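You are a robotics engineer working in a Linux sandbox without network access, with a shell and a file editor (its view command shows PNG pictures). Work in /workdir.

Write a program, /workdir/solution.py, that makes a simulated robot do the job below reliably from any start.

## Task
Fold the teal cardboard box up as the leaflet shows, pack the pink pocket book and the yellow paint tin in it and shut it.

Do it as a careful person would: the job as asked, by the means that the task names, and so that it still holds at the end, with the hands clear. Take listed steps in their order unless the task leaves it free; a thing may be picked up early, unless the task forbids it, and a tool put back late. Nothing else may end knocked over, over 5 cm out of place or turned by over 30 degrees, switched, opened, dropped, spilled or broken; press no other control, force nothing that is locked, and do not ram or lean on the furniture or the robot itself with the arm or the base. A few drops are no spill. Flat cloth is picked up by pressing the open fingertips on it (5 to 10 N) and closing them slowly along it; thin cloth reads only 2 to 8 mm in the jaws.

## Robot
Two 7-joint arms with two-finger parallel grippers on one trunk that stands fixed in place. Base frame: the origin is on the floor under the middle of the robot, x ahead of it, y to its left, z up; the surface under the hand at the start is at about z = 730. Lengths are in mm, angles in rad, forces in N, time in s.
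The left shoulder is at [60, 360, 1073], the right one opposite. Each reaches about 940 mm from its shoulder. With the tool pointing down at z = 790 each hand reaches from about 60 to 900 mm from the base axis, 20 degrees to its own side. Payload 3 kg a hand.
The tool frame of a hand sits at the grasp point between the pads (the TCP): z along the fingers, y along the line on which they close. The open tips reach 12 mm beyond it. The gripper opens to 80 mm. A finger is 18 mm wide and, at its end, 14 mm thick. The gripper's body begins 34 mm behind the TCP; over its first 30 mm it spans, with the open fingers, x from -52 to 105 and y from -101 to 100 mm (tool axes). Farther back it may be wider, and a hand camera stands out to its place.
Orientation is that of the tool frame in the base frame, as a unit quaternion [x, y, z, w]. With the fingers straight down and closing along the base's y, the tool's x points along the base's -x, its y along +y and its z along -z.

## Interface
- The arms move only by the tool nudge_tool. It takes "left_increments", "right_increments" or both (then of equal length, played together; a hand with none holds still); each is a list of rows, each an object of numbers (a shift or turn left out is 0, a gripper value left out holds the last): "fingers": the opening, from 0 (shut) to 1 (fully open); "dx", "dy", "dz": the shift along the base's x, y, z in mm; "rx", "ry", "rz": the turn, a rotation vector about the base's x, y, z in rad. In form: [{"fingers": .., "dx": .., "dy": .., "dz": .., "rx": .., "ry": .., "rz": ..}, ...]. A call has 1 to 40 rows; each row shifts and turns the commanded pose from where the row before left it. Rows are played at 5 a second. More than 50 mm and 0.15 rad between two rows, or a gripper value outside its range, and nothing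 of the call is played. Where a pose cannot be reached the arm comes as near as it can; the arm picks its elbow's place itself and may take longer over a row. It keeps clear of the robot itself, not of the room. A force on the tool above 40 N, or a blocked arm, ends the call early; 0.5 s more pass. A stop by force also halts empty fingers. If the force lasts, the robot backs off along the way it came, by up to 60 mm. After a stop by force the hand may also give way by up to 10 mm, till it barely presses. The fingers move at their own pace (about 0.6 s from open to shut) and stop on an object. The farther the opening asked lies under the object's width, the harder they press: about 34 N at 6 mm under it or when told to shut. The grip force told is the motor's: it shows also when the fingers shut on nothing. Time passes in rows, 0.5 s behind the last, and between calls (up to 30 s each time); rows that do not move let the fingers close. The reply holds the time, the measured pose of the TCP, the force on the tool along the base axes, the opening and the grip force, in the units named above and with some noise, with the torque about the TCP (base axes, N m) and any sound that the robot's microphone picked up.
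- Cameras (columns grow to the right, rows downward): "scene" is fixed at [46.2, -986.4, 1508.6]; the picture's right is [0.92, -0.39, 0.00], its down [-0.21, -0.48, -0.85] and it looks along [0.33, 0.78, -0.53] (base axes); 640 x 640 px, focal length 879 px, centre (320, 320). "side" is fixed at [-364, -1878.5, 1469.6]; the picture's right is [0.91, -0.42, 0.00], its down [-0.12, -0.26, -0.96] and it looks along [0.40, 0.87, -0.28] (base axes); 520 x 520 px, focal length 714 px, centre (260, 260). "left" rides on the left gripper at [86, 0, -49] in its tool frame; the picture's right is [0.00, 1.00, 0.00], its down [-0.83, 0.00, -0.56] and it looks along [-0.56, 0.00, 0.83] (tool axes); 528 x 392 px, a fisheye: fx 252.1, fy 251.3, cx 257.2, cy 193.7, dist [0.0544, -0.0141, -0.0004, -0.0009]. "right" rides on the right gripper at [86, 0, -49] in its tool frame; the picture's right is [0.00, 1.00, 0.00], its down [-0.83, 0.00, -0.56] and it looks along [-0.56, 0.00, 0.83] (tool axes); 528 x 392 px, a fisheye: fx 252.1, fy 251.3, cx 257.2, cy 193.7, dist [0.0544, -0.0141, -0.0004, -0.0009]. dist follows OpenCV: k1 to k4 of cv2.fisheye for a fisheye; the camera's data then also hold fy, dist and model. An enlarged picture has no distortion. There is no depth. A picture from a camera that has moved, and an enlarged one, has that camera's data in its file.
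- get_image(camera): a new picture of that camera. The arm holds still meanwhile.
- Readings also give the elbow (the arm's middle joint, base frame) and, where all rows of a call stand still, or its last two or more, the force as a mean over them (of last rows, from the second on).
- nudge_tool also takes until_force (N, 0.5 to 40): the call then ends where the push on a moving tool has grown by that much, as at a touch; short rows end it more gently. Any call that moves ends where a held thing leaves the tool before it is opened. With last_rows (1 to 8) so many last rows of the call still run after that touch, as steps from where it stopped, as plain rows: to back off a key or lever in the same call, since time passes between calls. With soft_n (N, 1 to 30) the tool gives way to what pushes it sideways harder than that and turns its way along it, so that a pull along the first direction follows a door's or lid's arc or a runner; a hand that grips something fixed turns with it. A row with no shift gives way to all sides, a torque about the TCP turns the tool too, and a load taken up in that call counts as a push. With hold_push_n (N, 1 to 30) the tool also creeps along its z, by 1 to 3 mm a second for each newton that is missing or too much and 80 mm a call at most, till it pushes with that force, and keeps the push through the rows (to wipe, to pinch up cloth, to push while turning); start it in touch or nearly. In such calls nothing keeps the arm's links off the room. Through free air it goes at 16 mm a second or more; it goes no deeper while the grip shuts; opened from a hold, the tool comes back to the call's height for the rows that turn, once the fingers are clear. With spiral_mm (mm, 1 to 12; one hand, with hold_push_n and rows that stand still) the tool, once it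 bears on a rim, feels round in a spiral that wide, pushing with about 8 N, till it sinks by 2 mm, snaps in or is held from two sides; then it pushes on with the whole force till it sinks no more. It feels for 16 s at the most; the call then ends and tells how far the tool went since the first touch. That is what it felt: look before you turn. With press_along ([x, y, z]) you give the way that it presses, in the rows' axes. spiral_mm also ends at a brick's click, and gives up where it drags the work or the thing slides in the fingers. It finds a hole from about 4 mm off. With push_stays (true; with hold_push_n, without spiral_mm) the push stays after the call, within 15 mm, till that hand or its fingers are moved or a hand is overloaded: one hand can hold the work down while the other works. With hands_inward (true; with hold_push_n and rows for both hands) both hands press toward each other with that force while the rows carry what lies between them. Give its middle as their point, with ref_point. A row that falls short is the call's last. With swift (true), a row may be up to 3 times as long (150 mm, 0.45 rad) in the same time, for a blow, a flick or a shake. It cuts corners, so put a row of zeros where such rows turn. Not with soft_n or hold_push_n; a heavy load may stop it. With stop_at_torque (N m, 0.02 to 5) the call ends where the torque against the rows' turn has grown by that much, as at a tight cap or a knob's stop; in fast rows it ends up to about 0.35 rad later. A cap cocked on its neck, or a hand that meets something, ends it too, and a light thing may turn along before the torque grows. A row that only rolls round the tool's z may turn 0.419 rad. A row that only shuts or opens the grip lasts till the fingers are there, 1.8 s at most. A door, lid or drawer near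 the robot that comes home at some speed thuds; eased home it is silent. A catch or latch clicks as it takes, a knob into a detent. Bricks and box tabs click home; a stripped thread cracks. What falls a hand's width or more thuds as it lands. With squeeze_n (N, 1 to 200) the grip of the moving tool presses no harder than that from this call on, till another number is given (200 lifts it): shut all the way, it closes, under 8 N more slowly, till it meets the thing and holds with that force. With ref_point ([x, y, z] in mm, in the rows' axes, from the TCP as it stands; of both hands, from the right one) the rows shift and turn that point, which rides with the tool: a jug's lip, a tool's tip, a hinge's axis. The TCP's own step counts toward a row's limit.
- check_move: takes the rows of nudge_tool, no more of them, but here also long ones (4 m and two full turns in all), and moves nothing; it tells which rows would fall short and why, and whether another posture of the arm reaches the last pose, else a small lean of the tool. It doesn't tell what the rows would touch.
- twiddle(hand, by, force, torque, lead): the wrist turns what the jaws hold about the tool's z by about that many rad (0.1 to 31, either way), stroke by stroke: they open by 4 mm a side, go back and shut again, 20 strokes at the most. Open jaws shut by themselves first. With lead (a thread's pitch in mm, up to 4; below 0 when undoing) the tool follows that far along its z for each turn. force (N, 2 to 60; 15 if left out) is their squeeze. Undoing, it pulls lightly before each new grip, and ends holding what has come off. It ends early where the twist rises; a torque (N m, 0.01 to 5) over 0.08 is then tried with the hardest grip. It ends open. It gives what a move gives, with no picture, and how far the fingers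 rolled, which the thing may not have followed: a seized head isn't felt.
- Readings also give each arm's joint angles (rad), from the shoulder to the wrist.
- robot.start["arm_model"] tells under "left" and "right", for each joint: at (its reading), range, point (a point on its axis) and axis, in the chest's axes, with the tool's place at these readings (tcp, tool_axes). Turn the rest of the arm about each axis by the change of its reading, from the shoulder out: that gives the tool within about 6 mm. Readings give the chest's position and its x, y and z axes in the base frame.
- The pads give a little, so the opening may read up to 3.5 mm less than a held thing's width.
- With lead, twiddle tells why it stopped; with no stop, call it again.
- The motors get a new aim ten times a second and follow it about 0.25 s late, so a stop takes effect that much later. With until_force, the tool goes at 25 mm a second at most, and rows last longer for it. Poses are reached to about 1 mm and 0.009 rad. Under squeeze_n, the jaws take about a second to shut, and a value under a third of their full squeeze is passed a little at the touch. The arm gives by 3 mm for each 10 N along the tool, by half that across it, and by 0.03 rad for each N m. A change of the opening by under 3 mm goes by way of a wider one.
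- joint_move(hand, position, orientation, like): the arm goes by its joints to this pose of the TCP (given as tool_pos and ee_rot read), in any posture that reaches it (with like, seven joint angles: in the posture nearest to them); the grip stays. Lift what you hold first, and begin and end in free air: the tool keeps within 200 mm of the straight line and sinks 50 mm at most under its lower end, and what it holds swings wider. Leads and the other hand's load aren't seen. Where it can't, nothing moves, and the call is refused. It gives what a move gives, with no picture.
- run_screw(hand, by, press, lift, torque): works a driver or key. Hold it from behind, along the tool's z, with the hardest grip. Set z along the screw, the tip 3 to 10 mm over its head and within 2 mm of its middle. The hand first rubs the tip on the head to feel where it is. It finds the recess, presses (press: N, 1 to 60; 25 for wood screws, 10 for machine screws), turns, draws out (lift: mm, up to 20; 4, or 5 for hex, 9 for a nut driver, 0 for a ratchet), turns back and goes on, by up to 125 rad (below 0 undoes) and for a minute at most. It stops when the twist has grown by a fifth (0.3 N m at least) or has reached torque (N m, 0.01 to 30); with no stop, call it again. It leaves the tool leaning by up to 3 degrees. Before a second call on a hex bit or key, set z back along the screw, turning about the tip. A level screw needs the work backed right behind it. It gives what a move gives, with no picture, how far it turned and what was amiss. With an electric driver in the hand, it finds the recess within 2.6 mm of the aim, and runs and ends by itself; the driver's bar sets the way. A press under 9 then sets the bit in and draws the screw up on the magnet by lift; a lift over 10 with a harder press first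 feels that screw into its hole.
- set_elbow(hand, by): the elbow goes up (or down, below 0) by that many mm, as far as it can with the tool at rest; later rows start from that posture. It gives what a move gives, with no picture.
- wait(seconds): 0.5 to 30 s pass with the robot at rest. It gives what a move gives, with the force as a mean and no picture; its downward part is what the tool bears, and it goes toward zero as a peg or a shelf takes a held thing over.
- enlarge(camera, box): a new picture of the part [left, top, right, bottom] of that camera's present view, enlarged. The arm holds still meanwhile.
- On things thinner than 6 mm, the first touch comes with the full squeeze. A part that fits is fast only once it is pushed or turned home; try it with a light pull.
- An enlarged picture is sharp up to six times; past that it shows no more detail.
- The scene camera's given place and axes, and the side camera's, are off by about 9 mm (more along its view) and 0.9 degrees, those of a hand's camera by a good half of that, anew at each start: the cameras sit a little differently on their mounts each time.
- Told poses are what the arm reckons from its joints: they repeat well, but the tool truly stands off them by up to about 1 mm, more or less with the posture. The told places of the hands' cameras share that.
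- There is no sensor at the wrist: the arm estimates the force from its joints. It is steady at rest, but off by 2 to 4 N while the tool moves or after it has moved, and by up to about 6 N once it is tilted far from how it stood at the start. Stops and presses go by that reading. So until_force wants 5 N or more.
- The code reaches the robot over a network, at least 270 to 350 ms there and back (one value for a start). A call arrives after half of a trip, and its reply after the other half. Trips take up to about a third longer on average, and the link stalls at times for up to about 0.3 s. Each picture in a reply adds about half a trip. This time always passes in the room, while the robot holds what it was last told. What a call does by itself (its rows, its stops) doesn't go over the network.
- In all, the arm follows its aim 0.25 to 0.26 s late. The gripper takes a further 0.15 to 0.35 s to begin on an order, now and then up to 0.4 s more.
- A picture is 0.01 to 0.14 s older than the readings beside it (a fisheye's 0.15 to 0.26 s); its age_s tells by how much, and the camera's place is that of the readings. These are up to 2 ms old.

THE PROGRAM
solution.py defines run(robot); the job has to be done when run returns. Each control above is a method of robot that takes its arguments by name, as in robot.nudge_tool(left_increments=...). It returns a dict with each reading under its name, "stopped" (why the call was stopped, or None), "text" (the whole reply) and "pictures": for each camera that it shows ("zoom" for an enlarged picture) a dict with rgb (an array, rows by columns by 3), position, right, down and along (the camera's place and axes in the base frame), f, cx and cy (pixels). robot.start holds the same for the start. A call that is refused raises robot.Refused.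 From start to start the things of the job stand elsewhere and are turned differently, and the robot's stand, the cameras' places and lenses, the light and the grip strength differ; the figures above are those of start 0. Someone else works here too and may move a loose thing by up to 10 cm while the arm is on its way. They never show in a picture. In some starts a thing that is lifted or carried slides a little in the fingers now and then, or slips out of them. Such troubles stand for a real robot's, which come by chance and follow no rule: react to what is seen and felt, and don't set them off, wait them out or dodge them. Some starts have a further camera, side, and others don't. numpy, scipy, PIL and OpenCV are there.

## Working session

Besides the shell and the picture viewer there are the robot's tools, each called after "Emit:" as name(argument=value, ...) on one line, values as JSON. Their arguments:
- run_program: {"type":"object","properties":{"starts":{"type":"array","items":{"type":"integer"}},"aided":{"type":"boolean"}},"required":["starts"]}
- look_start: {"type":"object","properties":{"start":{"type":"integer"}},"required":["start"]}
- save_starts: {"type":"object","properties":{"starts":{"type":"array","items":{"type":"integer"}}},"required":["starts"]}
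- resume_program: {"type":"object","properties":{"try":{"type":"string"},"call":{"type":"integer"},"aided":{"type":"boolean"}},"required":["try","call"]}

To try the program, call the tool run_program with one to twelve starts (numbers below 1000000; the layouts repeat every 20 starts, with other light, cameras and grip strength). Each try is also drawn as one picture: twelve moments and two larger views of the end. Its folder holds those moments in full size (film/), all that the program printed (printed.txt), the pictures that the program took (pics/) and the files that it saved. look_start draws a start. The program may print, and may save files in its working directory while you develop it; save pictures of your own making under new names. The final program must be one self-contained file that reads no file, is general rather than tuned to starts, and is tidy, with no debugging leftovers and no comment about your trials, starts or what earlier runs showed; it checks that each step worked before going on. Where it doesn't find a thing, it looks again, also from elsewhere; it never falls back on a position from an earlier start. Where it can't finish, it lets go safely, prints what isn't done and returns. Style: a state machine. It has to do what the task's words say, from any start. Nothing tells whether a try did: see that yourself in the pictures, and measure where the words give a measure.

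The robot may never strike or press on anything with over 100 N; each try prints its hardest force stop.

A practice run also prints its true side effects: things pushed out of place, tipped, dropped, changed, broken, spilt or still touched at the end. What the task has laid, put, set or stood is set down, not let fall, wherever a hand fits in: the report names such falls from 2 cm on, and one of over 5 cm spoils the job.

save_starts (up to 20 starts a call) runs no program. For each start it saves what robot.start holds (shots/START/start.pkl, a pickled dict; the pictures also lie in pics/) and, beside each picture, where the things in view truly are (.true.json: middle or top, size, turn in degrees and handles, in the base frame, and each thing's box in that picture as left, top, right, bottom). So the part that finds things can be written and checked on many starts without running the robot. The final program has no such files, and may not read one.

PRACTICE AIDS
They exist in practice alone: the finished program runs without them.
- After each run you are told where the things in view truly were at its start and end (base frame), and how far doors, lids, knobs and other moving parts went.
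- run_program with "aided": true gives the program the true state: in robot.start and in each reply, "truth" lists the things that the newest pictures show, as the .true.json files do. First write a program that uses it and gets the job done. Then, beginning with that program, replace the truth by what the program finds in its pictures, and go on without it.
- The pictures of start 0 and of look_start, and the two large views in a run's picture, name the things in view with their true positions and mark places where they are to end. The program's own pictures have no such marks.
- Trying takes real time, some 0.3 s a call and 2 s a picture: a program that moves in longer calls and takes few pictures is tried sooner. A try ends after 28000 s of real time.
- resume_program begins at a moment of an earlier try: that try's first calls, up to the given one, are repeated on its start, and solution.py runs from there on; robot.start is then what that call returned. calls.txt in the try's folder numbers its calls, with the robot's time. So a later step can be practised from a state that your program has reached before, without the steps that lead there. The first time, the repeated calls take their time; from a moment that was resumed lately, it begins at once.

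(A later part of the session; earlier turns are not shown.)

```bash
cd /workdir && cat p/a_head.py p/b_box.py p/c_view.py
```

```text
"""Fold the teal mailer box, pack the pocket book and the paint tin in it, and shut it.

Lengths are in mm and angles in degrees. The box frame has its origin on the table under the
middle of the box's floor, x away from the robot, y toward the lid and z up. It is mirrored when
the lid lies to the robot's right, so one description of each step serves both cases. FRONT is
the hand on the front wall's side and BACK the hand on the lid's side.
"""
import re
from collections import Counter, namedtuple
from contextlib import suppress
from enum import Enum

import cv2
import numpy as np
from scipy.ndimage import map_coordinates
from scipy.optimize import least_squares
from scipy.spatial.distance import cdist
from scipy.spatial.transform import Rotation

X, Y, Z = np.eye(3)
NEAR, FAR = -1, 1
FRONT, BACK = -1, 1
RIGHT, LEFT = -1, 1
TABLE_Z = 730.0
CARD = 3.0


def vec(*numbers):
    return np.array(numbers, float)


def cos(angle):
    return np.cos(np.radians(angle))


def sin(angle):
    return np.sin(np.radians(angle))


def wrap(angle, period=360):
    return (angle + period / 2) % period - period / 2


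def turn(axis, angle):
    """Matrix of a turn about a unit axis."""
    return cv2.Rodrigues(np.radians(angle) * vec(*axis))[0]


# ---------------------------------------------------------------- the box's shape

class Panel:
    """A flat, convex part of the blank. Its outline begins with the two ends of its crease."""

    def __init__(self, parent, outline):
        self.parent = parent
        self.corners = np.array([(x, y, CARD / 2) for x, y in outline])
        edges = np.roll(self.corners, -1, 0) - self.corners
        lengths = np.linalg.norm(edges, axis=1)
        normals = np.cross(edges, Z) / lengths[:, None]
        self.normals = normals * np.sign((self.corners[0] - self.corners.mean(0)) @ normals[0])
        self.axis = np.cross(Z, self.normals[0])
        marks = [(i, along / length) for i, length in enumerate(lengths)
                 for along in np.linspace(3, length - 3, int(length / 6))]
        self.rim = np.array([self.corners[i] + share * edges[i] for i, share in marks])
        self.rim_normals = np.array([self.normals[i] for i, _ in marks])


def symmetric(half):
    """Outline of a panel on the blank's long axis, from the half with positive x."""
    mirrored = [(-x, y) for x, y in half]
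    return mirrored[:1] + half + mirrored[:0:-1]


def blank_panels():
    panels = {
        'floor': Panel(None, symmetric([(81.5, -76.6), (81.5, 76.7)])),
        'front': Panel('floor', symmetric([(82.7, -76.6), (82.7, -124.6)])),
        'top': Panel('front', symmetric([(78.5, -124.6), (78.5, -131.3)])),
        'inner': Panel('top', symmetric([(78.5, -131.3), (76.2, -177.2)])),
        'back': Panel('floor', symmetric([(82.7, 76.7), (82.7, 124.6)])),
        'lid': Panel('back', symmetric([(77.5, 124.6), (77.5, 267.6)])),
        'flap': Panel('lid', symmetric([(72, 267.6), (60.5, 307.5)])),
    }
    for side in (NEAR, FAR):
        for name, parent, outline in (
                (('side', side), 'floor', [(81.5, -73), (81.5, 73), (129.5, 73), (129.5, -73)]),
                (('ear', side, FRONT), ('side', side),
                 [(85, -73), (128, -73), (128, -112), (117.5, -132.7), (85, -132.7)]),
                (('ear', side, BACK), ('side', side),
                 [(85, 73), (128, 73), (128, 108.5), (118, 128.2), (85, 128.2)]),
                (('tab', side), 'inner', [(29, -177.2), (61, -177.2), (60, -180.2), (30, -180.2)]),
                (('wing', side), 'lid',
                 [(77.5, 260.8), (77.5, 130.6), (86, 132), (100, 144.8), (117.5, 174), (117.5, 245.3)])):
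            panels[name] = Panel(parent, [(side * x, y) for x, y in outline])
    return panels


PANELS = blank_panels()


class Box:
    """Where the box lies ('x', 'y', 'yaw') and how far each panel is folded."""

    def __init__(self, state):
        self.state = {**dict.fromkeys(PANELS, 0.0), **state}
        self.origin = vec(state['x'], state['y'], TABLE_Z)
        self.mirror = 1 if cos(state['yaw']) > 0 else -1
        self.axes = turn(Z, state['yaw']) @ np.diag([self.mirror, 1, 1])

    def __getitem__(self, name):
        return self.state[name]

    def changed(self, values):
        return Box({**self.state, **dict(values)})

    def to_base(self, points):
        return self.origin + points @ self.axes.T

    def from_base(self, points):
        return (points - self.origin) @ self.axes

    def frames(self):
        """For each panel, the turn and shift that take its flat points to the base frame."""
        frames = {None: (self.axes, self.origin)}
        for name, panel in PANELS.items():
            axes, shift = frames[panel.parent]
            folded = axes @ turn(panel.axis, self[name])
            frames[name] = folded, shift + (axes - folded) @ panel.corners[0]
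        return frames

    def corners(self):
        frames = self.frames()
        return np.concatenate([panel.corners @ frames[name][0].T + frames[name][1]
                               for name, panel in PANELS.items()])

    def cast(self, eye, rays):
        """How far each ray goes to the card, and whether it meets a teal face or a cut edge."""
        depth, teal = np.full(len(rays), np.inf), np.zeros(len(rays), bool)
        frames = self.frames()
        for name, panel in PANELS.items():
            axes, shift = frames[name]
            normals = np.vstack([Z, -Z, panel.normals])
            offsets = np.r_[CARD, 0, np.sum(panel.normals * panel.corners, 1)]
            speed = rays @ axes @ normals.T + 1e-12
            reach = (offsets - normals @ ((eye - shift) @ axes)) / speed
            entries = np.where(speed < 0, reach, 0)
            entry = entries.max(1)
            hit = (entry < np.where(speed > 0, reach, np.inf).min(1)) & (entry < depth)
            depth[hit] = entry[hit]
            teal[hit] = np.isin(entries[hit].argmax(1), PRINTED[name])
        return depth, teal


def printed_faces(name):
    """Faces of a panel's slab that are teal: its two sides and the edges that are creases."""
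    panel = PANELS[name]
    children = [child for child in PANELS.values() if child.parent == name]
    return [0, 1, 2] + [2 + np.argmin(panel.normals @ child.normals[0]) for child in children]


PRINTED = {name: printed_faces(name) for name in PANELS}


# ---------------------------------------------------------------- pictures

class View:
    """A picture of a hand camera, with the hand's pose and the correction of the camera's mount."""

    def __init__(self, arm, picture, hand, mount):
        self.arm, self.picture, self.hand = arm, picture, hand
        self.rgb = cv2.GaussianBlur(picture['rgb'].astype(np.float32), (0, 0), 0.6)
        red, green, blue = np.moveaxis(self.rgb, -1, 0)
        self.cyan = (green + blue) / 2 - 0.76 * red
        self.teal = ((np.minimum(green, blue) > 1.4 * red + 4)
                     & (blue > 0.7 * green) & (green > 0.7 * blue))
        self.remount(mount)

    def remount(self, mount):
        told = np.stack([self.picture[key] for key in ('right', 'down', 'along')], 1)
        self.eye = self.picture['position'] + told @ mount[:3]
        self.axes = told @ cv2.Rodrigues(np.radians(mount[3:]))[0]

    def project(self, points):
        local = (points - self.eye) @ self.axes
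        radius = np.hypot(local[..., 0], local[..., 1]) + 1e-9
        angle = np.minimum(np.arctan2(radius, local[..., 2]), 1.5)
        bent = angle * np.polyval([*self.picture['dist'][::-1], 1], angle ** 2)
        centre = vec(self.picture['cx'], self.picture['cy']) - 0.5
        focal = vec(self.picture['f'], self.picture['fy'])
        return local[..., :2] * (bent / radius)[..., None] * focal + centre

    def sees(self, points, margin=4):
        """Which points lie in the picture and are not behind the camera's own hand."""
        rays = points - self.eye
        pixels = self.project(points)
        seen = np.all((pixels > 4) & (pixels < vec(*self.teal.shape[::-1]) - 5), -1)
        seen &= rays @ self.axes[:, 2] > cos(59) * np.linalg.norm(rays, axis=-1)
        eye, rays = (self.eye - self.hand.place) @ self.hand.axes, rays @ self.hand.axes
        for plane in (10, -10):
            reach = (plane - eye[0]) / np.minimum(rays[..., 0], -1e-6)
            across = np.abs(eye[1] + reach * rays[..., 1]) - self.hand.width / 2
            along = eye[2] + reach * rays[..., 2]
            finger = (along < 13 + margin) & (across > -margin) & (across < 20 + margin - along / 3)
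            seen &= ~(finger | (along < -28))
        return seen

    def sample(self, image, pixels):
        return map_coordinates(image.astype(np.float32), [pixels[..., 1], pixels[..., 0]],
                               order=1, mode='nearest')

    def colours(self, points):
        pixels = self.project(points)
        return np.stack([self.sample(self.rgb[..., i], pixels) for i in range(3)])


class Outline:
    """Points on the rims of the box's teal faces in one view, and the edges found near them."""

    def __init__(self, view, box, reach):
        self.view = view
        frames = box.frames()
        owner, flat, outward = [], [], []
        for index, (name, panel) in enumerate(PANELS.items()):
            axes, shift = frames[name]
            for face in (-1, 1):
                owner += [index] * len(panel.rim)
                flat.append(panel.rim + face * CARD / 2 * Z)
                outward.append(np.cross(panel.rim_normals, Z) @ axes.T)
        self.owner, self.flat = np.array(owner), np.concatenate(flat)
        points = self.points(frames)
        rays = points - view.eye
        aside = np.cross(rays, np.concatenate(outward))
        aside *= 0.5 / np.linalg.norm(aside, axis=1, keepdims=True)
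        depths, teals = zip(*(box.cast(view.eye, rays + way * aside) for way in (1, -1)))
        aside *= np.where(teals[0], -1, 1)[:, None]
        keep = (teals[0] != teals[1]) & (np.minimum(*depths) > 0.97) & view.sees(points)
        pixels = view.project(points)
        normals = view.project(points + aside) - pixels
        scale = np.linalg.norm(normals, axis=1, keepdims=True) + 1e-9
        keep &= ~box.cast(view.eye, rays + aside / scale * 1.8)[1]
        keep &= box.cast(view.eye, rays - aside / scale * 2.5)[1]
        self.expected = self.owner[keep]
        self.normals = (normals / scale)[keep]
        self.targets, found = self.search(pixels[keep], self.normals, reach)
        self.owner, self.flat = self.owner[keep][found], self.flat[keep][found]
        self.normals, self.targets = self.normals[found], self.targets[found]

    def search(self, pixels, normals, reach):
        """Where along each normal the teal falls off most sharply, and whether it does at all."""
        steps = np.arange(-reach - 2, reach + 2.1, 0.5)
        cyan = self.view.sample(self.view.cyan, pixels[:, None] + steps[:, None] * normals[:, None])
        teal = self.view.sample(self.view.teal, pixels[:, None] + steps[:, None] * normals[:, None])
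        fall = cyan[:, 2:-4] - cyan[:, 4:-2]
        before, middle, after = fall[:, :-2], fall[:, 1:-1], fall[:, 2:]
        share = 1 - np.maximum(np.minimum(cyan[:, 6:-2], cyan[:, 8:]), 0) / np.maximum(cyan[:, :-8], 1)
        edge = (middle >= before) & (middle > after) & (teal[:, :-8] > 0.5) & (share > 0.4)
        best = np.argmax(edge * (share + 1 - 0.4 * np.abs(steps[4:-4]) / reach), 1)
        at = np.arange(len(pixels)), best
        peak = 0.25 * (after[at] - before[at]) / (2 * middle[at] - before[at] - after[at] + 1e-9)
        return pixels + (steps[4:-4][best] + peak)[:, None] * normals, edge[at]

    def points(self, frames):
        axes, shifts = (np.array([frames[name][i] for name in PANELS]) for i in (0, 1))
        return np.einsum('nij,nj->ni', axes[self.owner], self.flat) + shifts[self.owner]

    def errors(self, frames):
        return np.sum((self.view.project(self.points(frames)) - self.targets) * self.normals, 1)


MOUNT_DOUBT = vec(6, 6, 6, 0.5, 0.5, 0.5)
POSE_DOUBT = {'x': 20, 'y': 20, 'yaw': 10}


def fit_box(views, box, doubt, mounts=None, reaches=(12, 7, 4, 2)):
    """Fit the entries of the box named in doubt, and the cameras' mounts if they are given.

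    Gives the box and the share of its expected outline that the pictures bear out.
    """
    names, arms = list(doubt), list(mounts or ())
    prior = np.r_[[box[name] for name in names], np.zeros(len(MOUNT_DOUBT) * len(arms))]
    spread = np.r_[list(doubt.values()), np.tile(MOUNT_DOUBT, len(arms))]
    values = np.concatenate([prior[:len(names)]] + [mounts[arm] for arm in arms])

    def adopt(values):
        if arms:
            mounts.update(zip(arms, values[len(names):].reshape(len(arms), -1)))
            for view in views:
                view.remount(mounts[view.arm])
        return box.changed(zip(names, values))

    def misfit(values, outlines, scale):
        frames = adopt(values).frames()
        errors = np.concatenate([outline.errors(frames) for outline in outlines]) / scale
        return np.r_[np.sign(errors) * np.sqrt(np.log1p(errors ** 2)) * scale, (values - prior) / spread]

    for reach in reaches:
        outlines = [Outline(view, adopt(values), reach) for view in views]
        values = least_squares(misfit, values, x_scale=spread, args=(outlines, reach / 4),
                               max_nfev=12, xtol=1e-6, ftol=1e-4).x
    box = adopt(values)
    agreed = sum(np.sum(np.abs(outline.errors(box.frames())) < 1.2) for outline in outlines)
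    return box, agreed / max(30, sum(len(outline.expected) for outline in outlines))


def stray_card(view, box, table):
    """The area of the table around the box that looks teal although the box should not cover it."""
    points = box.to_base(lattice(np.arange(-170, 171, 5), np.arange(-230, 361, 5)).reshape(-1, 3))
    teal = view.sample(cv2.erode(view.teal.astype(np.uint8), np.ones((7, 7), np.uint8)), view.project(points))
    before_leaflet = points[:, 0] < table.leaflet[:, 0].min(initial=np.inf)
    points = points[view.sees(points) & (teal > 0.5) & before_leaflet]
    return 25 * np.isinf(box.cast(view.eye, points - view.eye)[0]).sum()


def likeliest(views, boxes):
    """The box whose outline the pictures bear out best."""
    def support(box):
        outlines = [Outline(view, box, 3) for view in views]
        return sum(len(outline.owner) - 0.5 * len(outline.expected) for outline in outlines)
    return max(boxes, key=support)
```

```bash
cd /workdir && cat p/d_room.py p/e_arms.py
```

```text
# ---------------------------------------------------------------- things on the table

CELL = 3
Table = namedtuple('Table', 'near far right left leaflet')
Item = namedtuple('Item', 'name length width height colour')
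Spot = namedtuple('Spot', 'place yaw whole')


def pink(red, green, blue):
    return (green < 0.75 * red - 3) & (blue > 1.02 * green)


def yellow(red, green, blue):
    return (blue < 0.52 * green - 3) & (green > 0.78 * red) & (green < 1.1 * red)


BOOK = Item('pocket book', 110, 54, 21, pink)
TIN = Item('paint tin', 100, 48, 19, yellow)


def lattice(xs, ys, z=0):
    return np.stack(np.meshgrid(xs, ys, [z], indexing='ij'), -1)[:, :, 0]


GRID = lattice(np.arange(120, 1020, CELL), np.arange(-420, 660, CELL), TABLE_Z)


def largest_patch(mask, operation, size):
    mask = cv2.morphologyEx(mask.astype(np.uint8), operation, np.ones((size, size), np.uint8))
    _, labels = cv2.connectedComponents(mask)
    return labels == 1 + np.argmax(np.bincount(labels.ravel(), minlength=2)[1:])


def search_box(views, box, yaws):
    """Rough pose of the box, by matching its footprint to a map of the table; or None."""
    points = GRID + CARD * Z
    votes = sum(view.sees(points) * (2 * view.sample(view.teal, view.project(points)) - 1)
                for view in views)
    half = 320 // CELL
    votes = np.pad(np.clip(votes, -1, 1), half).astype(np.float32)
    best, found = 0.6, None
    for yaw in yaws:
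        frames = box.changed({'x': 0, 'y': 0, 'yaw': yaw}).frames()
        shape = np.zeros((2 * half + 1, 2 * half + 1), np.float32)
        for name, panel in PANELS.items():
            corners = (panel.corners @ frames[name][0].T + frames[name][1])[:, 1::-1] / CELL + half
            cv2.fillConvexPoly(shape, np.round(corners).astype(np.int32), 1)
        _, score, _, (column, row) = cv2.minMaxLoc(cv2.matchTemplate(votes, shape, cv2.TM_CCORR))
        if score / shape.sum() > best:
            best = score / shape.sum()
            found = box.changed({'x': GRID[row, column, 0], 'y': GRID[row, column, 1], 'yaw': yaw})
    return found


def span(share, places):
    """The ends of the stretch over which most of the map shows the table."""
    total = np.cumsum(share - 0.75)
    last = np.argmax(total - np.minimum.accumulate(total))
    return places[np.argmin(total[:last + 1])] + CELL, places[last]


def survey_table(views):
    """The edges of the table's free part, and points along the foot of the leaflet that stands on it; or None."""
    bare, covered, paper = np.zeros((3, *GRID.shape[:2]), bool)
    for view in views:
        red, green, blue = (cv2.GaussianBlur(part, (0, 0), 1) + 1 for part in view.colours(GRID))
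        tint, seen = np.log(np.stack([green / red, blue / green], -1)), view.sees(GRID)
        wood = seen & np.all(np.abs(tint - (-0.07, -0.35)) < (0.13, 0.17), -1)
        if wood.any():
            tint -= np.median(tint[wood], 0)
            bare |= seen & np.all(np.abs(tint) < (0.05, 0.12), -1)
            covered |= seen & (np.all(tint > (0.25, 0.15), -1) | pink(red, green, blue) | yellow(red, green, blue))
            paper |= seen & np.all(np.abs(tint - (0.12, 0.32)) < (0.12, 0.16), -1)
    xs, ys = GRID[:, 0, 0], GRID[0, :, 1]
    top = largest_patch(bare | covered, cv2.MORPH_CLOSE, 5)
    near, _ = span(top[:, np.abs(ys - 100) < 350].mean(1), xs)
    right, left = span(top[np.abs(xs - near - 150) <= 150].mean(0), ys)
    if left - right < 600:
        return None
    paper &= ~bare & (xs[:, None] > near + 250) & (ys > right) & (ys < left - 60)
    paper = largest_patch(paper, cv2.MORPH_OPEN, 3)
    columns = np.flatnonzero(paper.any(0))
    foot = GRID[paper.argmax(0)[columns], columns]
    far = np.min(foot[:, 0] + np.maximum(0, np.abs(foot[:, 1]) - 170) / 4, initial=np.inf)
    return Table(near, far, right, left, foot[foot[:, 0] < far + 100])


def measure(view, item, table, level, glare):
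    """The item's spot, by its colour once that share of the white is taken out; or None."""
    def patch(points, gap):
        colours = view.colours(points)
        mask = item.colour(*colours - glare * colours.min(0)) & view.sees(points, margin=0)
        mask &= (points[..., 0] > table.near - 30) & (points[..., 1] > table.right + 10)
        return points[largest_patch(mask, cv2.MORPH_CLOSE, gap)]

    rough = patch(GRID + (level + item.height) * Z, 5)
    if len(rough) * CELL ** 2 < 0.15 * item.length * item.width:
        return None
    fine = patch(rough.mean(0) + lattice(np.arange(-90, 90), np.arange(-90, 90)), 15)
    middle, size, yaw = cv2.minAreaRect(fine[:, :2].astype(np.float32))
    if size[0] < size[1]:
        size, yaw = size[::-1], yaw + 90
    place, axes = vec(*middle, TABLE_Z + level), turn(Z, yaw)[:, :2]
    true_size = vec(item.length, item.width)
    excess, eye = size - true_size, (view.eye - place) @ axes
    flanks = np.sign(eye) * (np.abs(eye) > true_size / 2) * np.maximum(excess, 0)
    return Spot(place - axes @ flanks / 2, yaw, bool(np.all((excess > -7) & (excess < 16))))


def locate(view, item, table, level=0):
    """Where the item lies on a surface at that height, and whether all its top shows; or None."""
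    spot = measure(view, item, table, level, 0)
    for glare in 0.25, 0.45:
        if spot and not spot.whole:
            paler = measure(view, item, table, level, glare)
            spot = paler if paler and paler.whole else spot
    return spot


def footprint(item, spot, margin=0):
    """Points that cover the item where it lies."""
    length, width = item.length / 2 + margin, item.width / 2 + margin
    points = lattice(np.linspace(-length, length, 9), np.linspace(-width, width, 5))
    return spot.place + points.reshape(-1, 3) @ turn(Z, spot.yaw).T


# ---------------------------------------------------------------- the arms

TIP = 12.2          # from the TCP to the end of a finger
FINGER = 13.5       # thickness of a fingertip
AJAR = 6            # opening of a hand that pushes
FAST = 40           # mm in a row, through free air
ELBOW_ROOM = {LEFT: 390, RIGHT: 450}    # from the robot's middle
USUAL_POSTURE = vec(0.3, 0.3, 0.3, 2.2, 0, 0.7, -0.8)
MIDDLE = vec(0, 0, TIP)
NOSE = vec(-9, 0, TIP)
ROOM = Box({'x': 0, 'y': 0, 'yaw': 0})

Pose = namedtuple('Pose', 'place axes width step', defaults=(None, FAST))


class Trouble(Exception):
    """A step did not go as planned."""


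def aim(camera, lean_x=0, lean_y=0):
    """Axes of a hand that points down, its camera on that bearing, its body leaning toward +x and +y."""
    x = vec(cos(camera), sin(camera), 0)
    y = np.cross(x, Z)
    lean = vec(lean_x, lean_y, 0)
    return turn(np.cross(Z, y), lean @ y) @ turn(np.cross(Z, x), lean @ x) @ np.stack([x, y, -Z], 1)


def abreast(hand, lean=12, lean_x=0):
    """Axes of a hand that turns its flat side to the other hand and leans away from it."""
    return aim(90 * hand, lean_x, lean * hand)


class Tip:
    """A hand's attitude and opening, with the point of its fingertips that meets the work."""

    def __init__(self, axes, width, point=None):
        lowest = vec(-8.3 * np.clip(20 * axes[2, 0], -1, 1), 0, TIP)
        self.axes, self.width, self.point = axes, width, lowest if point is None else point

    def flank(self, toward, thickness=FINGER):
        """The same hand, touching with the outside of the finger that lies that way."""
        aside = np.sign(self.axes[:, 1] @ toward) * (self.width / 2 + thickness)
        return Tip(self.axes, self.width, self.point + aside * Y)

    def at(self, place, step=FAST, width=None):
        width = self.width if width is None else width
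        return Pose(vec(*place) - self.axes @ self.point, self.axes, width, step)

    def land(self, place, depth):
        """A way down onto a surface that slows as it nears and ends pressing that deep."""
        stages = (30, FAST), (7, 12), (1, 3), (-depth, 1.5)
        return [self.at(vec(*place) + height * Z, step) for height, step in stages]


def interpolate(start, goals):
    """One pose for each row of the way through the goals."""
    poses = []
    for goal in goals:
        shift, twist = goal.place - start.place, Rotation.from_matrix(goal.axes @ start.axes.T).as_rotvec()
        count = max(1, int(np.ceil(max(np.linalg.norm(shift) / goal.step, np.linalg.norm(twist) / 0.13))))
        poses += [Pose(start.place + share * shift, cv2.Rodrigues(share * twist)[0] @ start.axes, goal.width)
                  for share in np.arange(1, count + 1) / count]
        start = goal
    return poses


def skeleton(model, angles):
    """Points on an arm's joints, and the pose of its tool, in the chest's frame."""
    axes, shift, points = np.eye(3), 0, []
    for point, axis, change in zip(model['point'], model['axis'], angles - model['at']):
        points.append(axes @ point + shift)
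        axes = axes @ turn(axis, np.degrees(change))
        shift = points[-1] - axes @ point
    return points, Pose(axes @ model['tcp'] + shift, axes @ np.transpose(model['tool_axes']))


def posture(model, pose, splay):
    """Joint angles for a pose in the chest's frame, with the wrist swung outward by about that angle."""
    outward, (low, high) = np.sign(model['point'][0][1]), np.transpose(model['range'])

    def misfit(angles):
        points, tool = skeleton(model, angles)
        wrist = tool.axes[:, :2] @ ((points[5] - tool.place) @ tool.axes[:, :2])
        return np.r_[tool.place - pose.place, 200 * (tool.axes - pose.axes).ravel(),
                     0.1 * (wrist[:2] - np.linalg.norm(wrist) * vec(-cos(splay), outward * sin(splay))),
                     0.3 * max(0, outward * points[3][1] - ELBOW_ROOM[outward]), 0.7 * (angles - USUAL_POSTURE),
                     100 * np.maximum(0, 0.12 - np.minimum(angles - low, high - angles))]

    return least_squares(misfit, USUAL_POSTURE).x


class Arms:
    """Moves the hands through poses given in a frame, which is a box or the ROOM."""

    def __init__(self, robot):
        self.robot, self.readings, self.frame = robot, dict(robot.start), ROOM
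        self.models = robot.start['arm_model']
        self.mounts = {arm: np.zeros(6) for arm in ('left', 'right')}
        self.aims = {arm: self.reading(arm) for arm in self.mounts}
        self.clicks = 0

    def call(self, control, **arguments):
        reply = getattr(self.robot, control)(**arguments)
        self.readings.update(reply)
        self.clicks += reply['text'].count('click')
        return reply

    def arm(self, hand):
        return 'left' if hand * self.frame.mirror == LEFT else 'right'

    def reading(self, arm):
        axes = Rotation.from_quat(self.readings[arm + '_ee_rot']).as_matrix()
        return Pose(vec(*self.readings[arm + '_tool_pos']), axes, self.readings[arm + '_width'])

    def to_base(self, pose):
        axes = self.frame.axes @ pose.axes * (1, self.frame.mirror, 1)
        return pose._replace(place=self.frame.to_base(pose.place), axes=axes)

    def from_base(self, pose):
        axes = self.frame.axes.T @ pose.axes * (1, self.frame.mirror, 1)
        return pose._replace(place=self.frame.from_base(pose.place), axes=axes)

    def aimed(self, hand):
        return self.from_base(self.aims[self.arm(hand)])

    def measured(self, hand):
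        return self.from_base(self.reading(self.arm(hand)))

    def touch(self, hand, tip):
        pose = self.measured(hand)
        return pose.place + pose.axes @ tip.point

    def force(self, hand):
        return vec(*self.readings[self.arm(hand) + '_force']) @ self.frame.axes

    def shifted(self, hand, shift, step=FAST, width=None):
        pose = self.aimed(hand)
        return Pose(pose.place + shift, pose.axes, pose.width if width is None else width, step)

    def rise(self, hand, height, width=None):
        """A way straight up off the work, slow at first, to that height or more."""
        lift = max(12, height - self.aimed(hand).place[2])
        return [self.shifted(hand, 12 * Z, 4, width), self.shifted(hand, lift * Z, 25, width)]

    def rows(self, arm, poses):
        rows = []
        for pose in poses:
            last, self.aims[arm] = self.aims[arm], pose
            twist = Rotation.from_matrix(pose.axes @ last.axes.T).as_rotvec()
            values = map(float, [*(pose.place - last.place), *twist, np.clip(pose.width / 80, 0, 1)])
            rows.append(dict(zip(('dx', 'dy', 'dz', 'rx', 'ry', 'rz', 'fingers'), values)))
        return rows

    def go(self, ways, patience=4, **options):
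        """Move each hand through its poses, taking the way up again after a passing stop.

        Gives True if the way ended early at a touch that until_force asked for.
        """
        paths = {self.arm(hand): interpolate(self.aims[self.arm(hand)], map(self.to_base, way))
                 for hand, way in ways.items()}
        stuck_with = np.inf
        while any(paths.values()):
            left = max(map(len, paths.values()))
            paths = {arm: path + path[-1:] * (left - len(path)) for arm, path in paths.items()}
            rows = {arm + '_increments': self.rows(arm, path[:40]) for arm, path in paths.items()}
            reply = self.call('nudge_tool', **rows, **options)
            halt = re.search(r'stopped in row (\d+)|\(row (\d+):.*short by', reply['text'])
            if not (halt or reply['stopped']):
                paths = {arm: path[40:] for arm, path in paths.items()}
                continue
            played = min(int(halt[1] or halt[2]) if halt else 40, left) - 1
            paths = {arm: paths[arm][played:] if arm in paths else [pose] for arm, pose in self.aims.items()}
            self.aims = {arm: self.reading(arm)._replace(width=path[0].width) for arm, path in paths.items()}
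            if 'until_force' in options:
                return True
            brushed = 'left the tool' in reply['text']
            if patience <= 0 or not brushed and left - played >= stuck_with:
                raise Trouble(reply['stopped'] or 'a pose is out of reach')
            patience, stuck_with = patience - (0.5 if brushed else 1), left - played
            returns = {arm: interpolate(self.aims[arm], [path[0]._replace(step=5)]) for arm, path in paths.items()}
            count = max(map(len, returns.values()))
            paths = {arm: (returns[arm] + path[:1] * count)[:count] + path[1:] for arm, path in paths.items()}
        return False

    def splay(self, hand, angle):
        """Swing the wrist outward by that angle, if it is far from it. The hand must be well clear of things."""
        arm = self.arm(hand)
        pose = self.aims[arm]
        like = posture(self.models[arm], pose._replace(place=pose.place - self.readings['chest position']), angle)
        if np.abs(like - self.readings[arm + '_joint angles']).max() > 0.1:
            with suppress(self.robot.Refused):
                reply = self.call('joint_move', hand=arm, position=pose.place.tolist(), like=like.tolist(),
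                                  orientation=Rotation.from_matrix(pose.axes).as_quat().tolist())
                if reply['stopped']:
                    self.aims = {arm: self.reading(arm)._replace(width=old.width) for arm, old in self.aims.items()}
                    raise Trouble(reply['stopped'])

    def wait(self, seconds):
        self.call('wait', seconds=seconds)

    def view(self, hand):
        arm = self.arm(hand)
        picture = self.call('get_image', camera=arm)['pictures'][arm]
        return View(arm, picture, self.reading(arm), self.mounts[arm])

    def views(self):
        return [self.view(FRONT), self.view(BACK)]
```

```bash
cd /workdir && cat p/f_fold.py
```

```text
# ---------------------------------------------------------------- folding

SIDE_X, WALL_Y, WALL_TOP = 81.5, 76.7, 51
SPRING_BACK = 0.62      # share of a crease's turn that stays

Lift = namedtuple('Lift', 'hand hinge length axes holder hold_at')
LIFTS = {
    ('side', NEAR): Lift(FRONT, (-SIDE_X, -28), 48, abreast(FRONT, 12, 5), Tip(abreast(BACK), 36), (46, 28)),
    ('side', FAR): Lift(BACK, (SIDE_X, 28), 48, abreast(BACK, 12, -5), Tip(abreast(FRONT), 36), (-46, -28)),
    'front': Lift(FRONT, (-42, -WALL_Y), 103.4, aim(180, -6, 4), Tip(aim(0, 6), 78), (14, 75)),
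    ('wing', NEAR): Lift(BACK, (-77.5, 236), 39.5, abreast(BACK, 14, 5), Tip(abreast(FRONT, 12), 20), (55, 140)),
    ('wing', FAR): Lift(FRONT, (77.5, 182), 39.5, abreast(FRONT, 10, -6), Tip(abreast(BACK, 14), 40), (-10, 255)),
    'flap': Lift(BACK, (30, 267.6), 40, aim(180, 6, -4), Tip(abreast(FRONT, 12), 40), (-10, 138)),
}


class Crease:
    """A panel that turns up from the table, and the hand that works it with the outside of a finger."""

    def __init__(self, arms, panel):
        self.arms, self.lift = arms, LIFTS[panel]
        self.hand, self.length = self.lift.hand, self.lift.length
        self.hinge, self.outward = vec(*self.lift.hinge, 0), -PANELS[panel].normals[0]
        self.tip = Tip(self.lift.axes, AJAR).flank(-self.outward)

    def at(self, out, up, step=FAST):
        return self.tip.at(self.hinge + out * self.outward + up * Z, step)

    def behind(self, angle, preload=0, step=FAST):
        """The finger holding the panel at that angle: against its rim, or on its face once past upright."""
        reach, overlap = (self.length - preload, 9) if angle < 87 else (self.length - 9, 0)
        up = reach * sin(angle) + CARD / 2 * (1 - cos(angle)) - overlap
        return self.at(reach * cos(angle) + CARD / 2 * sin(angle), max(2.5, up), step)

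    def hover(self):
        return {self.hand: self.at(self.length + 5, 62), -self.hand: self.lift.holder.at((*self.lift.hold_at, 70))}

    def hold(self):
        """Press the card down, drawing toward the working hand and against the arm's creep from its shoulder."""
        tip, place = self.lift.holder, vec(*self.lift.hold_at, CARD)
        pressed = place + vec(-3.3, -2.3 * self.hand, -12) + 2 * self.outward
        self.arms.go({-self.hand: tip.land(place, 2) + [tip.at(pressed, 1.5)]})

    def pick(self, top=50, preloads=(5, 5)):
        """Raise the flat panel by pressing on its cut edge and drawing the finger up along its arc."""
        arms, hand, length = self.arms, self.hand, self.length
        arms.go({hand: self.tip.land(self.hinge + (length + 5) * self.outward, 2)})
        self.hinge[2] = arms.touch(hand, self.tip)[2]
        climb = max(0, 0.3 * (arms.frame.axes @ self.outward)[0])
        arms.go({hand: [self.at(length + 5, -0.2), self.at(length, -0.2, 2),
                        self.at(length - preloads[0], -0.2 - climb * preloads[0], 1.5)]})
        rim = (arms.touch(hand, self.tip) - self.hinge) @ self.outward
        self.hinge += (rim + 1 - length) * self.outward

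        def arc(angle, preload):
            reach = length - preload
            return self.at(reach * cos(angle) + CARD / 2 * sin(angle) - 1,
                           reach * sin(angle) + CARD / 2 * (1 - cos(angle)) - climb * preload * cos(angle))

        arms.go({hand: [arc(angle, np.interp(angle, (2, top), preloads)) for angle in np.linspace(2, top, 13)]})
        lifted = (arms.measured(hand).place - arms.aimed(hand).place) @ self.outward > 1.3
        arms.go({hand: [arc(top * share, preloads[0] / 2) for share in (0.85, 0.7, 0.55)]
                 + [self.at(length + out, length * 0.35) for out in (1, 4)]})
        return lifted

    def fold(self, start, top, dwell):
        """Push the raised panel over to the top angle, let the crease set, and ease off."""
        start = max(14, 0.75 * start)
        self.arms.go({self.hand: [self.behind(start, -7), self.behind(start, 0, 3)]
                      + [self.behind(angle, np.interp(angle, (30, 75), (4, 0))) for angle in np.arange(start, top, 7)]
                      + [self.behind(top)]})
        if dwell:
            self.arms.wait(dwell)
        free = 0.42 * top - 8
        self.arms.go({self.hand: [self.behind(angle) for angle in np.linspace(top - 10, free, 8)]
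                      + [self.at(self.length * cos(free) + 3, self.length + 14)]})


def wall_grip(hand, side, height, width, step=FAST):
    tip = Tip(abreast(hand, 12, 3 * side), width)
    return tip.at((side * (SIDE_X + 0.05 * height), 46 * hand, height), step)


def grip_wall(arms, hand, side):
    arms.go({hand: [wall_grip(hand, side, 16, 32, 15)] + [wall_grip(hand, side, 16, 0)] * 4})
    if not 0.5 < arms.measured(hand).width < 6:
        raise Trouble('the side wall is not between the fingers')


def ear_finger(side, end, angle, height=30, gap=0, step=FAST):
    along, across = vec(-side * sin(angle), end * cos(angle), 0), vec(side * cos(angle), end * sin(angle), 0)
    gap += CARD / 2 + 17 * abs(cos(angle)) + 9 * abs(sin(angle))
    tip = Tip(abreast(end, 12, 6) if side == NEAR else abreast(end, 8), AJAR, MIDDLE)
    return tip.at(vec(83 * side, 73 * end, height) + 40 * along + gap * across, step)


def fold_ear(arms, side, end, top):
    def sweep(first, last, count):
        return [ear_finger(side, end, angle) for angle in np.linspace(first, last, count)]

    arms.go({end: [ear_finger(side, end, -15, 30, 8, 12)] + sweep(-10, 90, 9) + sweep(100, top, 7)
             + sweep(top, top, 14) + sweep(top - 15, 70, 6) + [ear_finger(side, end, 70, 62)]})


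def pad(y, z, width, roll=0, lean=-6, step=FAST):
    """The hand astride the front wall, placed by the pad of the finger that ends up inside the box."""
    return Tip(aim(180, lean, roll), width).flank(Y, 0).at((LIFTS['front'].hinge[0], y, z), step)


def inner_wall(curl, reach):
    """The y and z of a point on the front wall's inner part, when the wall stands and is curled by that angle."""
    parts = (6.7, curl / 2), (reach, curl), (CARD / 2, curl - 90)
    return vec(-WALL_Y, WALL_TOP - CARD / 2) + sum(length * vec(sin(angle), cos(angle)) for length, angle in parts)


def curl_front(arms, crease, start):
    """Stand the front wall up, and lead its inner part over the ears."""
    def rising(angle, preload, step=FAST):
        reach = crease.length - preload
        y = crease.hinge[1] - reach * cos(angle) - CARD / 2 * sin(angle)
        return pad(y - 14, max(3, reach * sin(angle) - 11), 52, step=step)

    start = np.clip(start - 4, 10, 60)
    arms.go({FRONT: [rising(start, -10)] * 4 + [rising(start, 0, 4)]
             + [rising(angle, np.interp(angle, (10, 60), (1, 4))) for angle in np.arange(start + 4, 91, 5)]})
    arms.go({FRONT: [pad(*(inner_wall(curl, 40) - (14, 0)), 52) for curl in range(20, 91, 10)]
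             + [pad(*inner_wall(curl, 34), width, step=4)
                for curl, width in ((105, 54), (120, 48), (135, 38), (150, 28))]})


def recurl_front(arms, wall, start):
    """Stand up a front wall that is curled already with the outer finger, and lead it on with the inner one."""
    def astride(y, z, width, roll, step=FAST):
        return pad(y + width * cos(roll), z + width * sin(roll), width, -roll, step=step)

    def curling(curl, gap=0):
        y, z = inner_wall(curl, 34) + (0, gap)
        span = vec(y + 78.5, max(0, z - 40))
        return -78.5, min(z, 40), np.linalg.norm(span), np.degrees(np.arctan2(span[1], span[0]))

    def rising(angle, height=0, step=4):
        return astride(-78.5 - 48 * cos(angle), 48 * sin(angle) - 8 + height, 80, curling(start, 5)[3], step)

    arms.go({FRONT: [rising(wall - 12, 50, FAST), rising(wall - 12, 0, 12)]
             + [rising(angle) for angle in np.linspace(wall - 6, 90, 8)]})
    y, z, width, roll = curling(start, 5)
    arms.go({FRONT: [astride(y, z, between, roll) for between in [*np.linspace(76, width, 10), width, width]]})
    arms.go({FRONT: [astride(*curling(curl), 2) for curl in np.linspace(start + 10, 150, 3)]})


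def pinch_front(arms):
    """Close the front wall's two parts on the ears, and push them down till the tabs click."""
    arms.go({BACK: arms.rise(BACK, 75) + [arms.shifted(BACK, (120, 30, 70))]})
    arms.go({FRONT: [pad(-51, min(16, arms.aimed(FRONT).place[2] - TIP), 33, 4, 0, 3), pad(-52, 7, 33, 8, 0, 3)]})
    for width, roll, height in (25, 7.5, 8), (19, 5, 11), (13, 2, 14):
        arms.go({FRONT: [pad(-78 + width - 18 * sin(roll), height, width, roll, 0, 2)] * 2})
    clicks = arms.clicks
    for _ in range(3):
        arms.go({FRONT: [pad(-73.2, 16, 0, 0, 0, 3)] * 4})
        closed = arms.measured(FRONT).width < 13
        for height, roll in (8, 4), (6, 7), (4, 9):
            if closed and arms.clicks == clicks and arms.force(FRONT)[2] < 24:
                arms.go({FRONT: [pad(-73.2 - 9 * sin(roll), height, 0, roll, 0, 1)] * 3})
        if arms.clicks > clicks or not closed:
            break
        arms.go({FRONT: [arms.shifted(FRONT, 3 * Z, 2, 14)] * 3 + [pad(-66.2, 16, 14, 0, 0, 3)]})
    widths = arms.measured(FRONT).width + vec(6, 6, 16, 30, 50, 50)
    arms.go({FRONT: [arms.shifted(FRONT, 3 * Z, 2, width) for width in widths]})
    if not closed:
        raise Trouble('its inner part has caught')


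def latch_front(arms):
    """Press the doubled wall down till its tabs click into the floor."""
    tip = Tip(aim(180), 1)
    arms.go({FRONT: [tip.at((0, -73, 75))] + tip.land((0, -73, WALL_TOP), 0) + [tip.at((0, -73, 43), 1)] * 3})


def wing_grip(angle, width, height=31, step=FAST):
    """The hand at the near wing, when the lid and the back wall have risen by that angle."""
    place = -76, WALL_Y + 153 * cos(angle) - height * sin(angle), \
        CARD / 2 + (153 + angle / 30) * sin(angle) + height * cos(angle)
    return Tip(aim(90, 3, -0.55 * angle), width, 3 * Z).at(place, step)


def lift_lid(arms):
    """Pull the flat lid up by its near wing, so that it stays off the table."""
    arms.go({BACK: [wing_grip(0, 26, step=15)] + [wing_grip(0, 0)] * 5}, squeeze_n=15)
    arms.go({BACK: [wing_grip(angle, 0) for angle in [*np.linspace(3, 62, 16), *np.linspace(56, 32, 5)]]
             + [wing_grip(32, 26)] * 4 + [wing_grip(32, 26, 79, 15)]})


def lid_finger(slope, reach, depth=0, step=FAST, lean=10, width=50, x=0):
    """The fingers on the outside of the lid, that far from its hinge, when the back wall stands."""
    place = x, WALL_Y - reach * cos(slope) + CARD / 2 * sin(slope), \
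        WALL_TOP - CARD / 2 + reach * sin(slope) + CARD / 2 * cos(slope) - depth
    return Tip(abreast(BACK, lean), width, NOSE).at(place, step)


def swing_lid(arms):
    """Push the raised lid from behind till the back wall stands and the lid slopes over the box."""
    tip = Tip(abreast(BACK, 3), 30, NOSE)

    def rising(angle, gap=0, step=FAST):
        return tip.at((18, WALL_Y + (192.4 + gap) * cos(angle), 191 * sin(angle) - 12.5), step)

    arms.go({BACK: [tip.at((18, 290, 150)), rising(14, 12), rising(14, 0, 5)]
             + [rising(angle) for angle in np.linspace(17, 90, 20)]
             + [lid_finger(slope, np.interp(slope, (42, 66), (80, 134)), lean=14, width=30, x=18)
                for slope in np.linspace(86, 42, 14)]
             + [lid_finger(38, 45, 1, 8)]}, squeeze_n=200)


def tuck_flap(arms):
    """Lower the lid with one hand while the other bends the flap in past the front wall."""
    def nose(y, z, step=FAST):
        return Tip(abreast(FRONT, 10), 44, NOSE).at((0, y, z), step)

    arms.go({FRONT: [arms.shifted(FRONT, 12 * Z, 4), arms.shifted(FRONT, (0, -50, 14), 30)]})
    arms.go({BACK: [lid_finger(slope, 45, 1.5, 2) for slope in (32, 26, 21)], FRONT: [nose(-115, 64)]})
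    arms.go({FRONT: [nose(-95, 64)] + [nose(y, z, 3) for y, z in ((-86, 63), (-78, 59), (-70, 56.5), (-64, 56))]})
    arms.go({BACK: [lid_finger(14, 45, 3, 1.5), lid_finger(10, 45, 3.5, 1.5)]})
    arms.go({FRONT: [nose(-72, 56, 3), nose(-90, 60, 20)]})
    arms.go({BACK: [lid_finger(5, 45, 4, 1.5), lid_finger(0, 45, 4, 1.5)]})
    arms.go({FRONT: [nose(-80, 75), nose(-48, 70), nose(-48, 50, 3)]})
    arms.wait(15)
    arms.go({BACK: [arms.shifted(BACK, 12 * Z, 2), arms.shifted(BACK, (0, 50, 60))]})
    arms.go({FRONT: [arms.shifted(FRONT, 24 * Z, 2)]})
```

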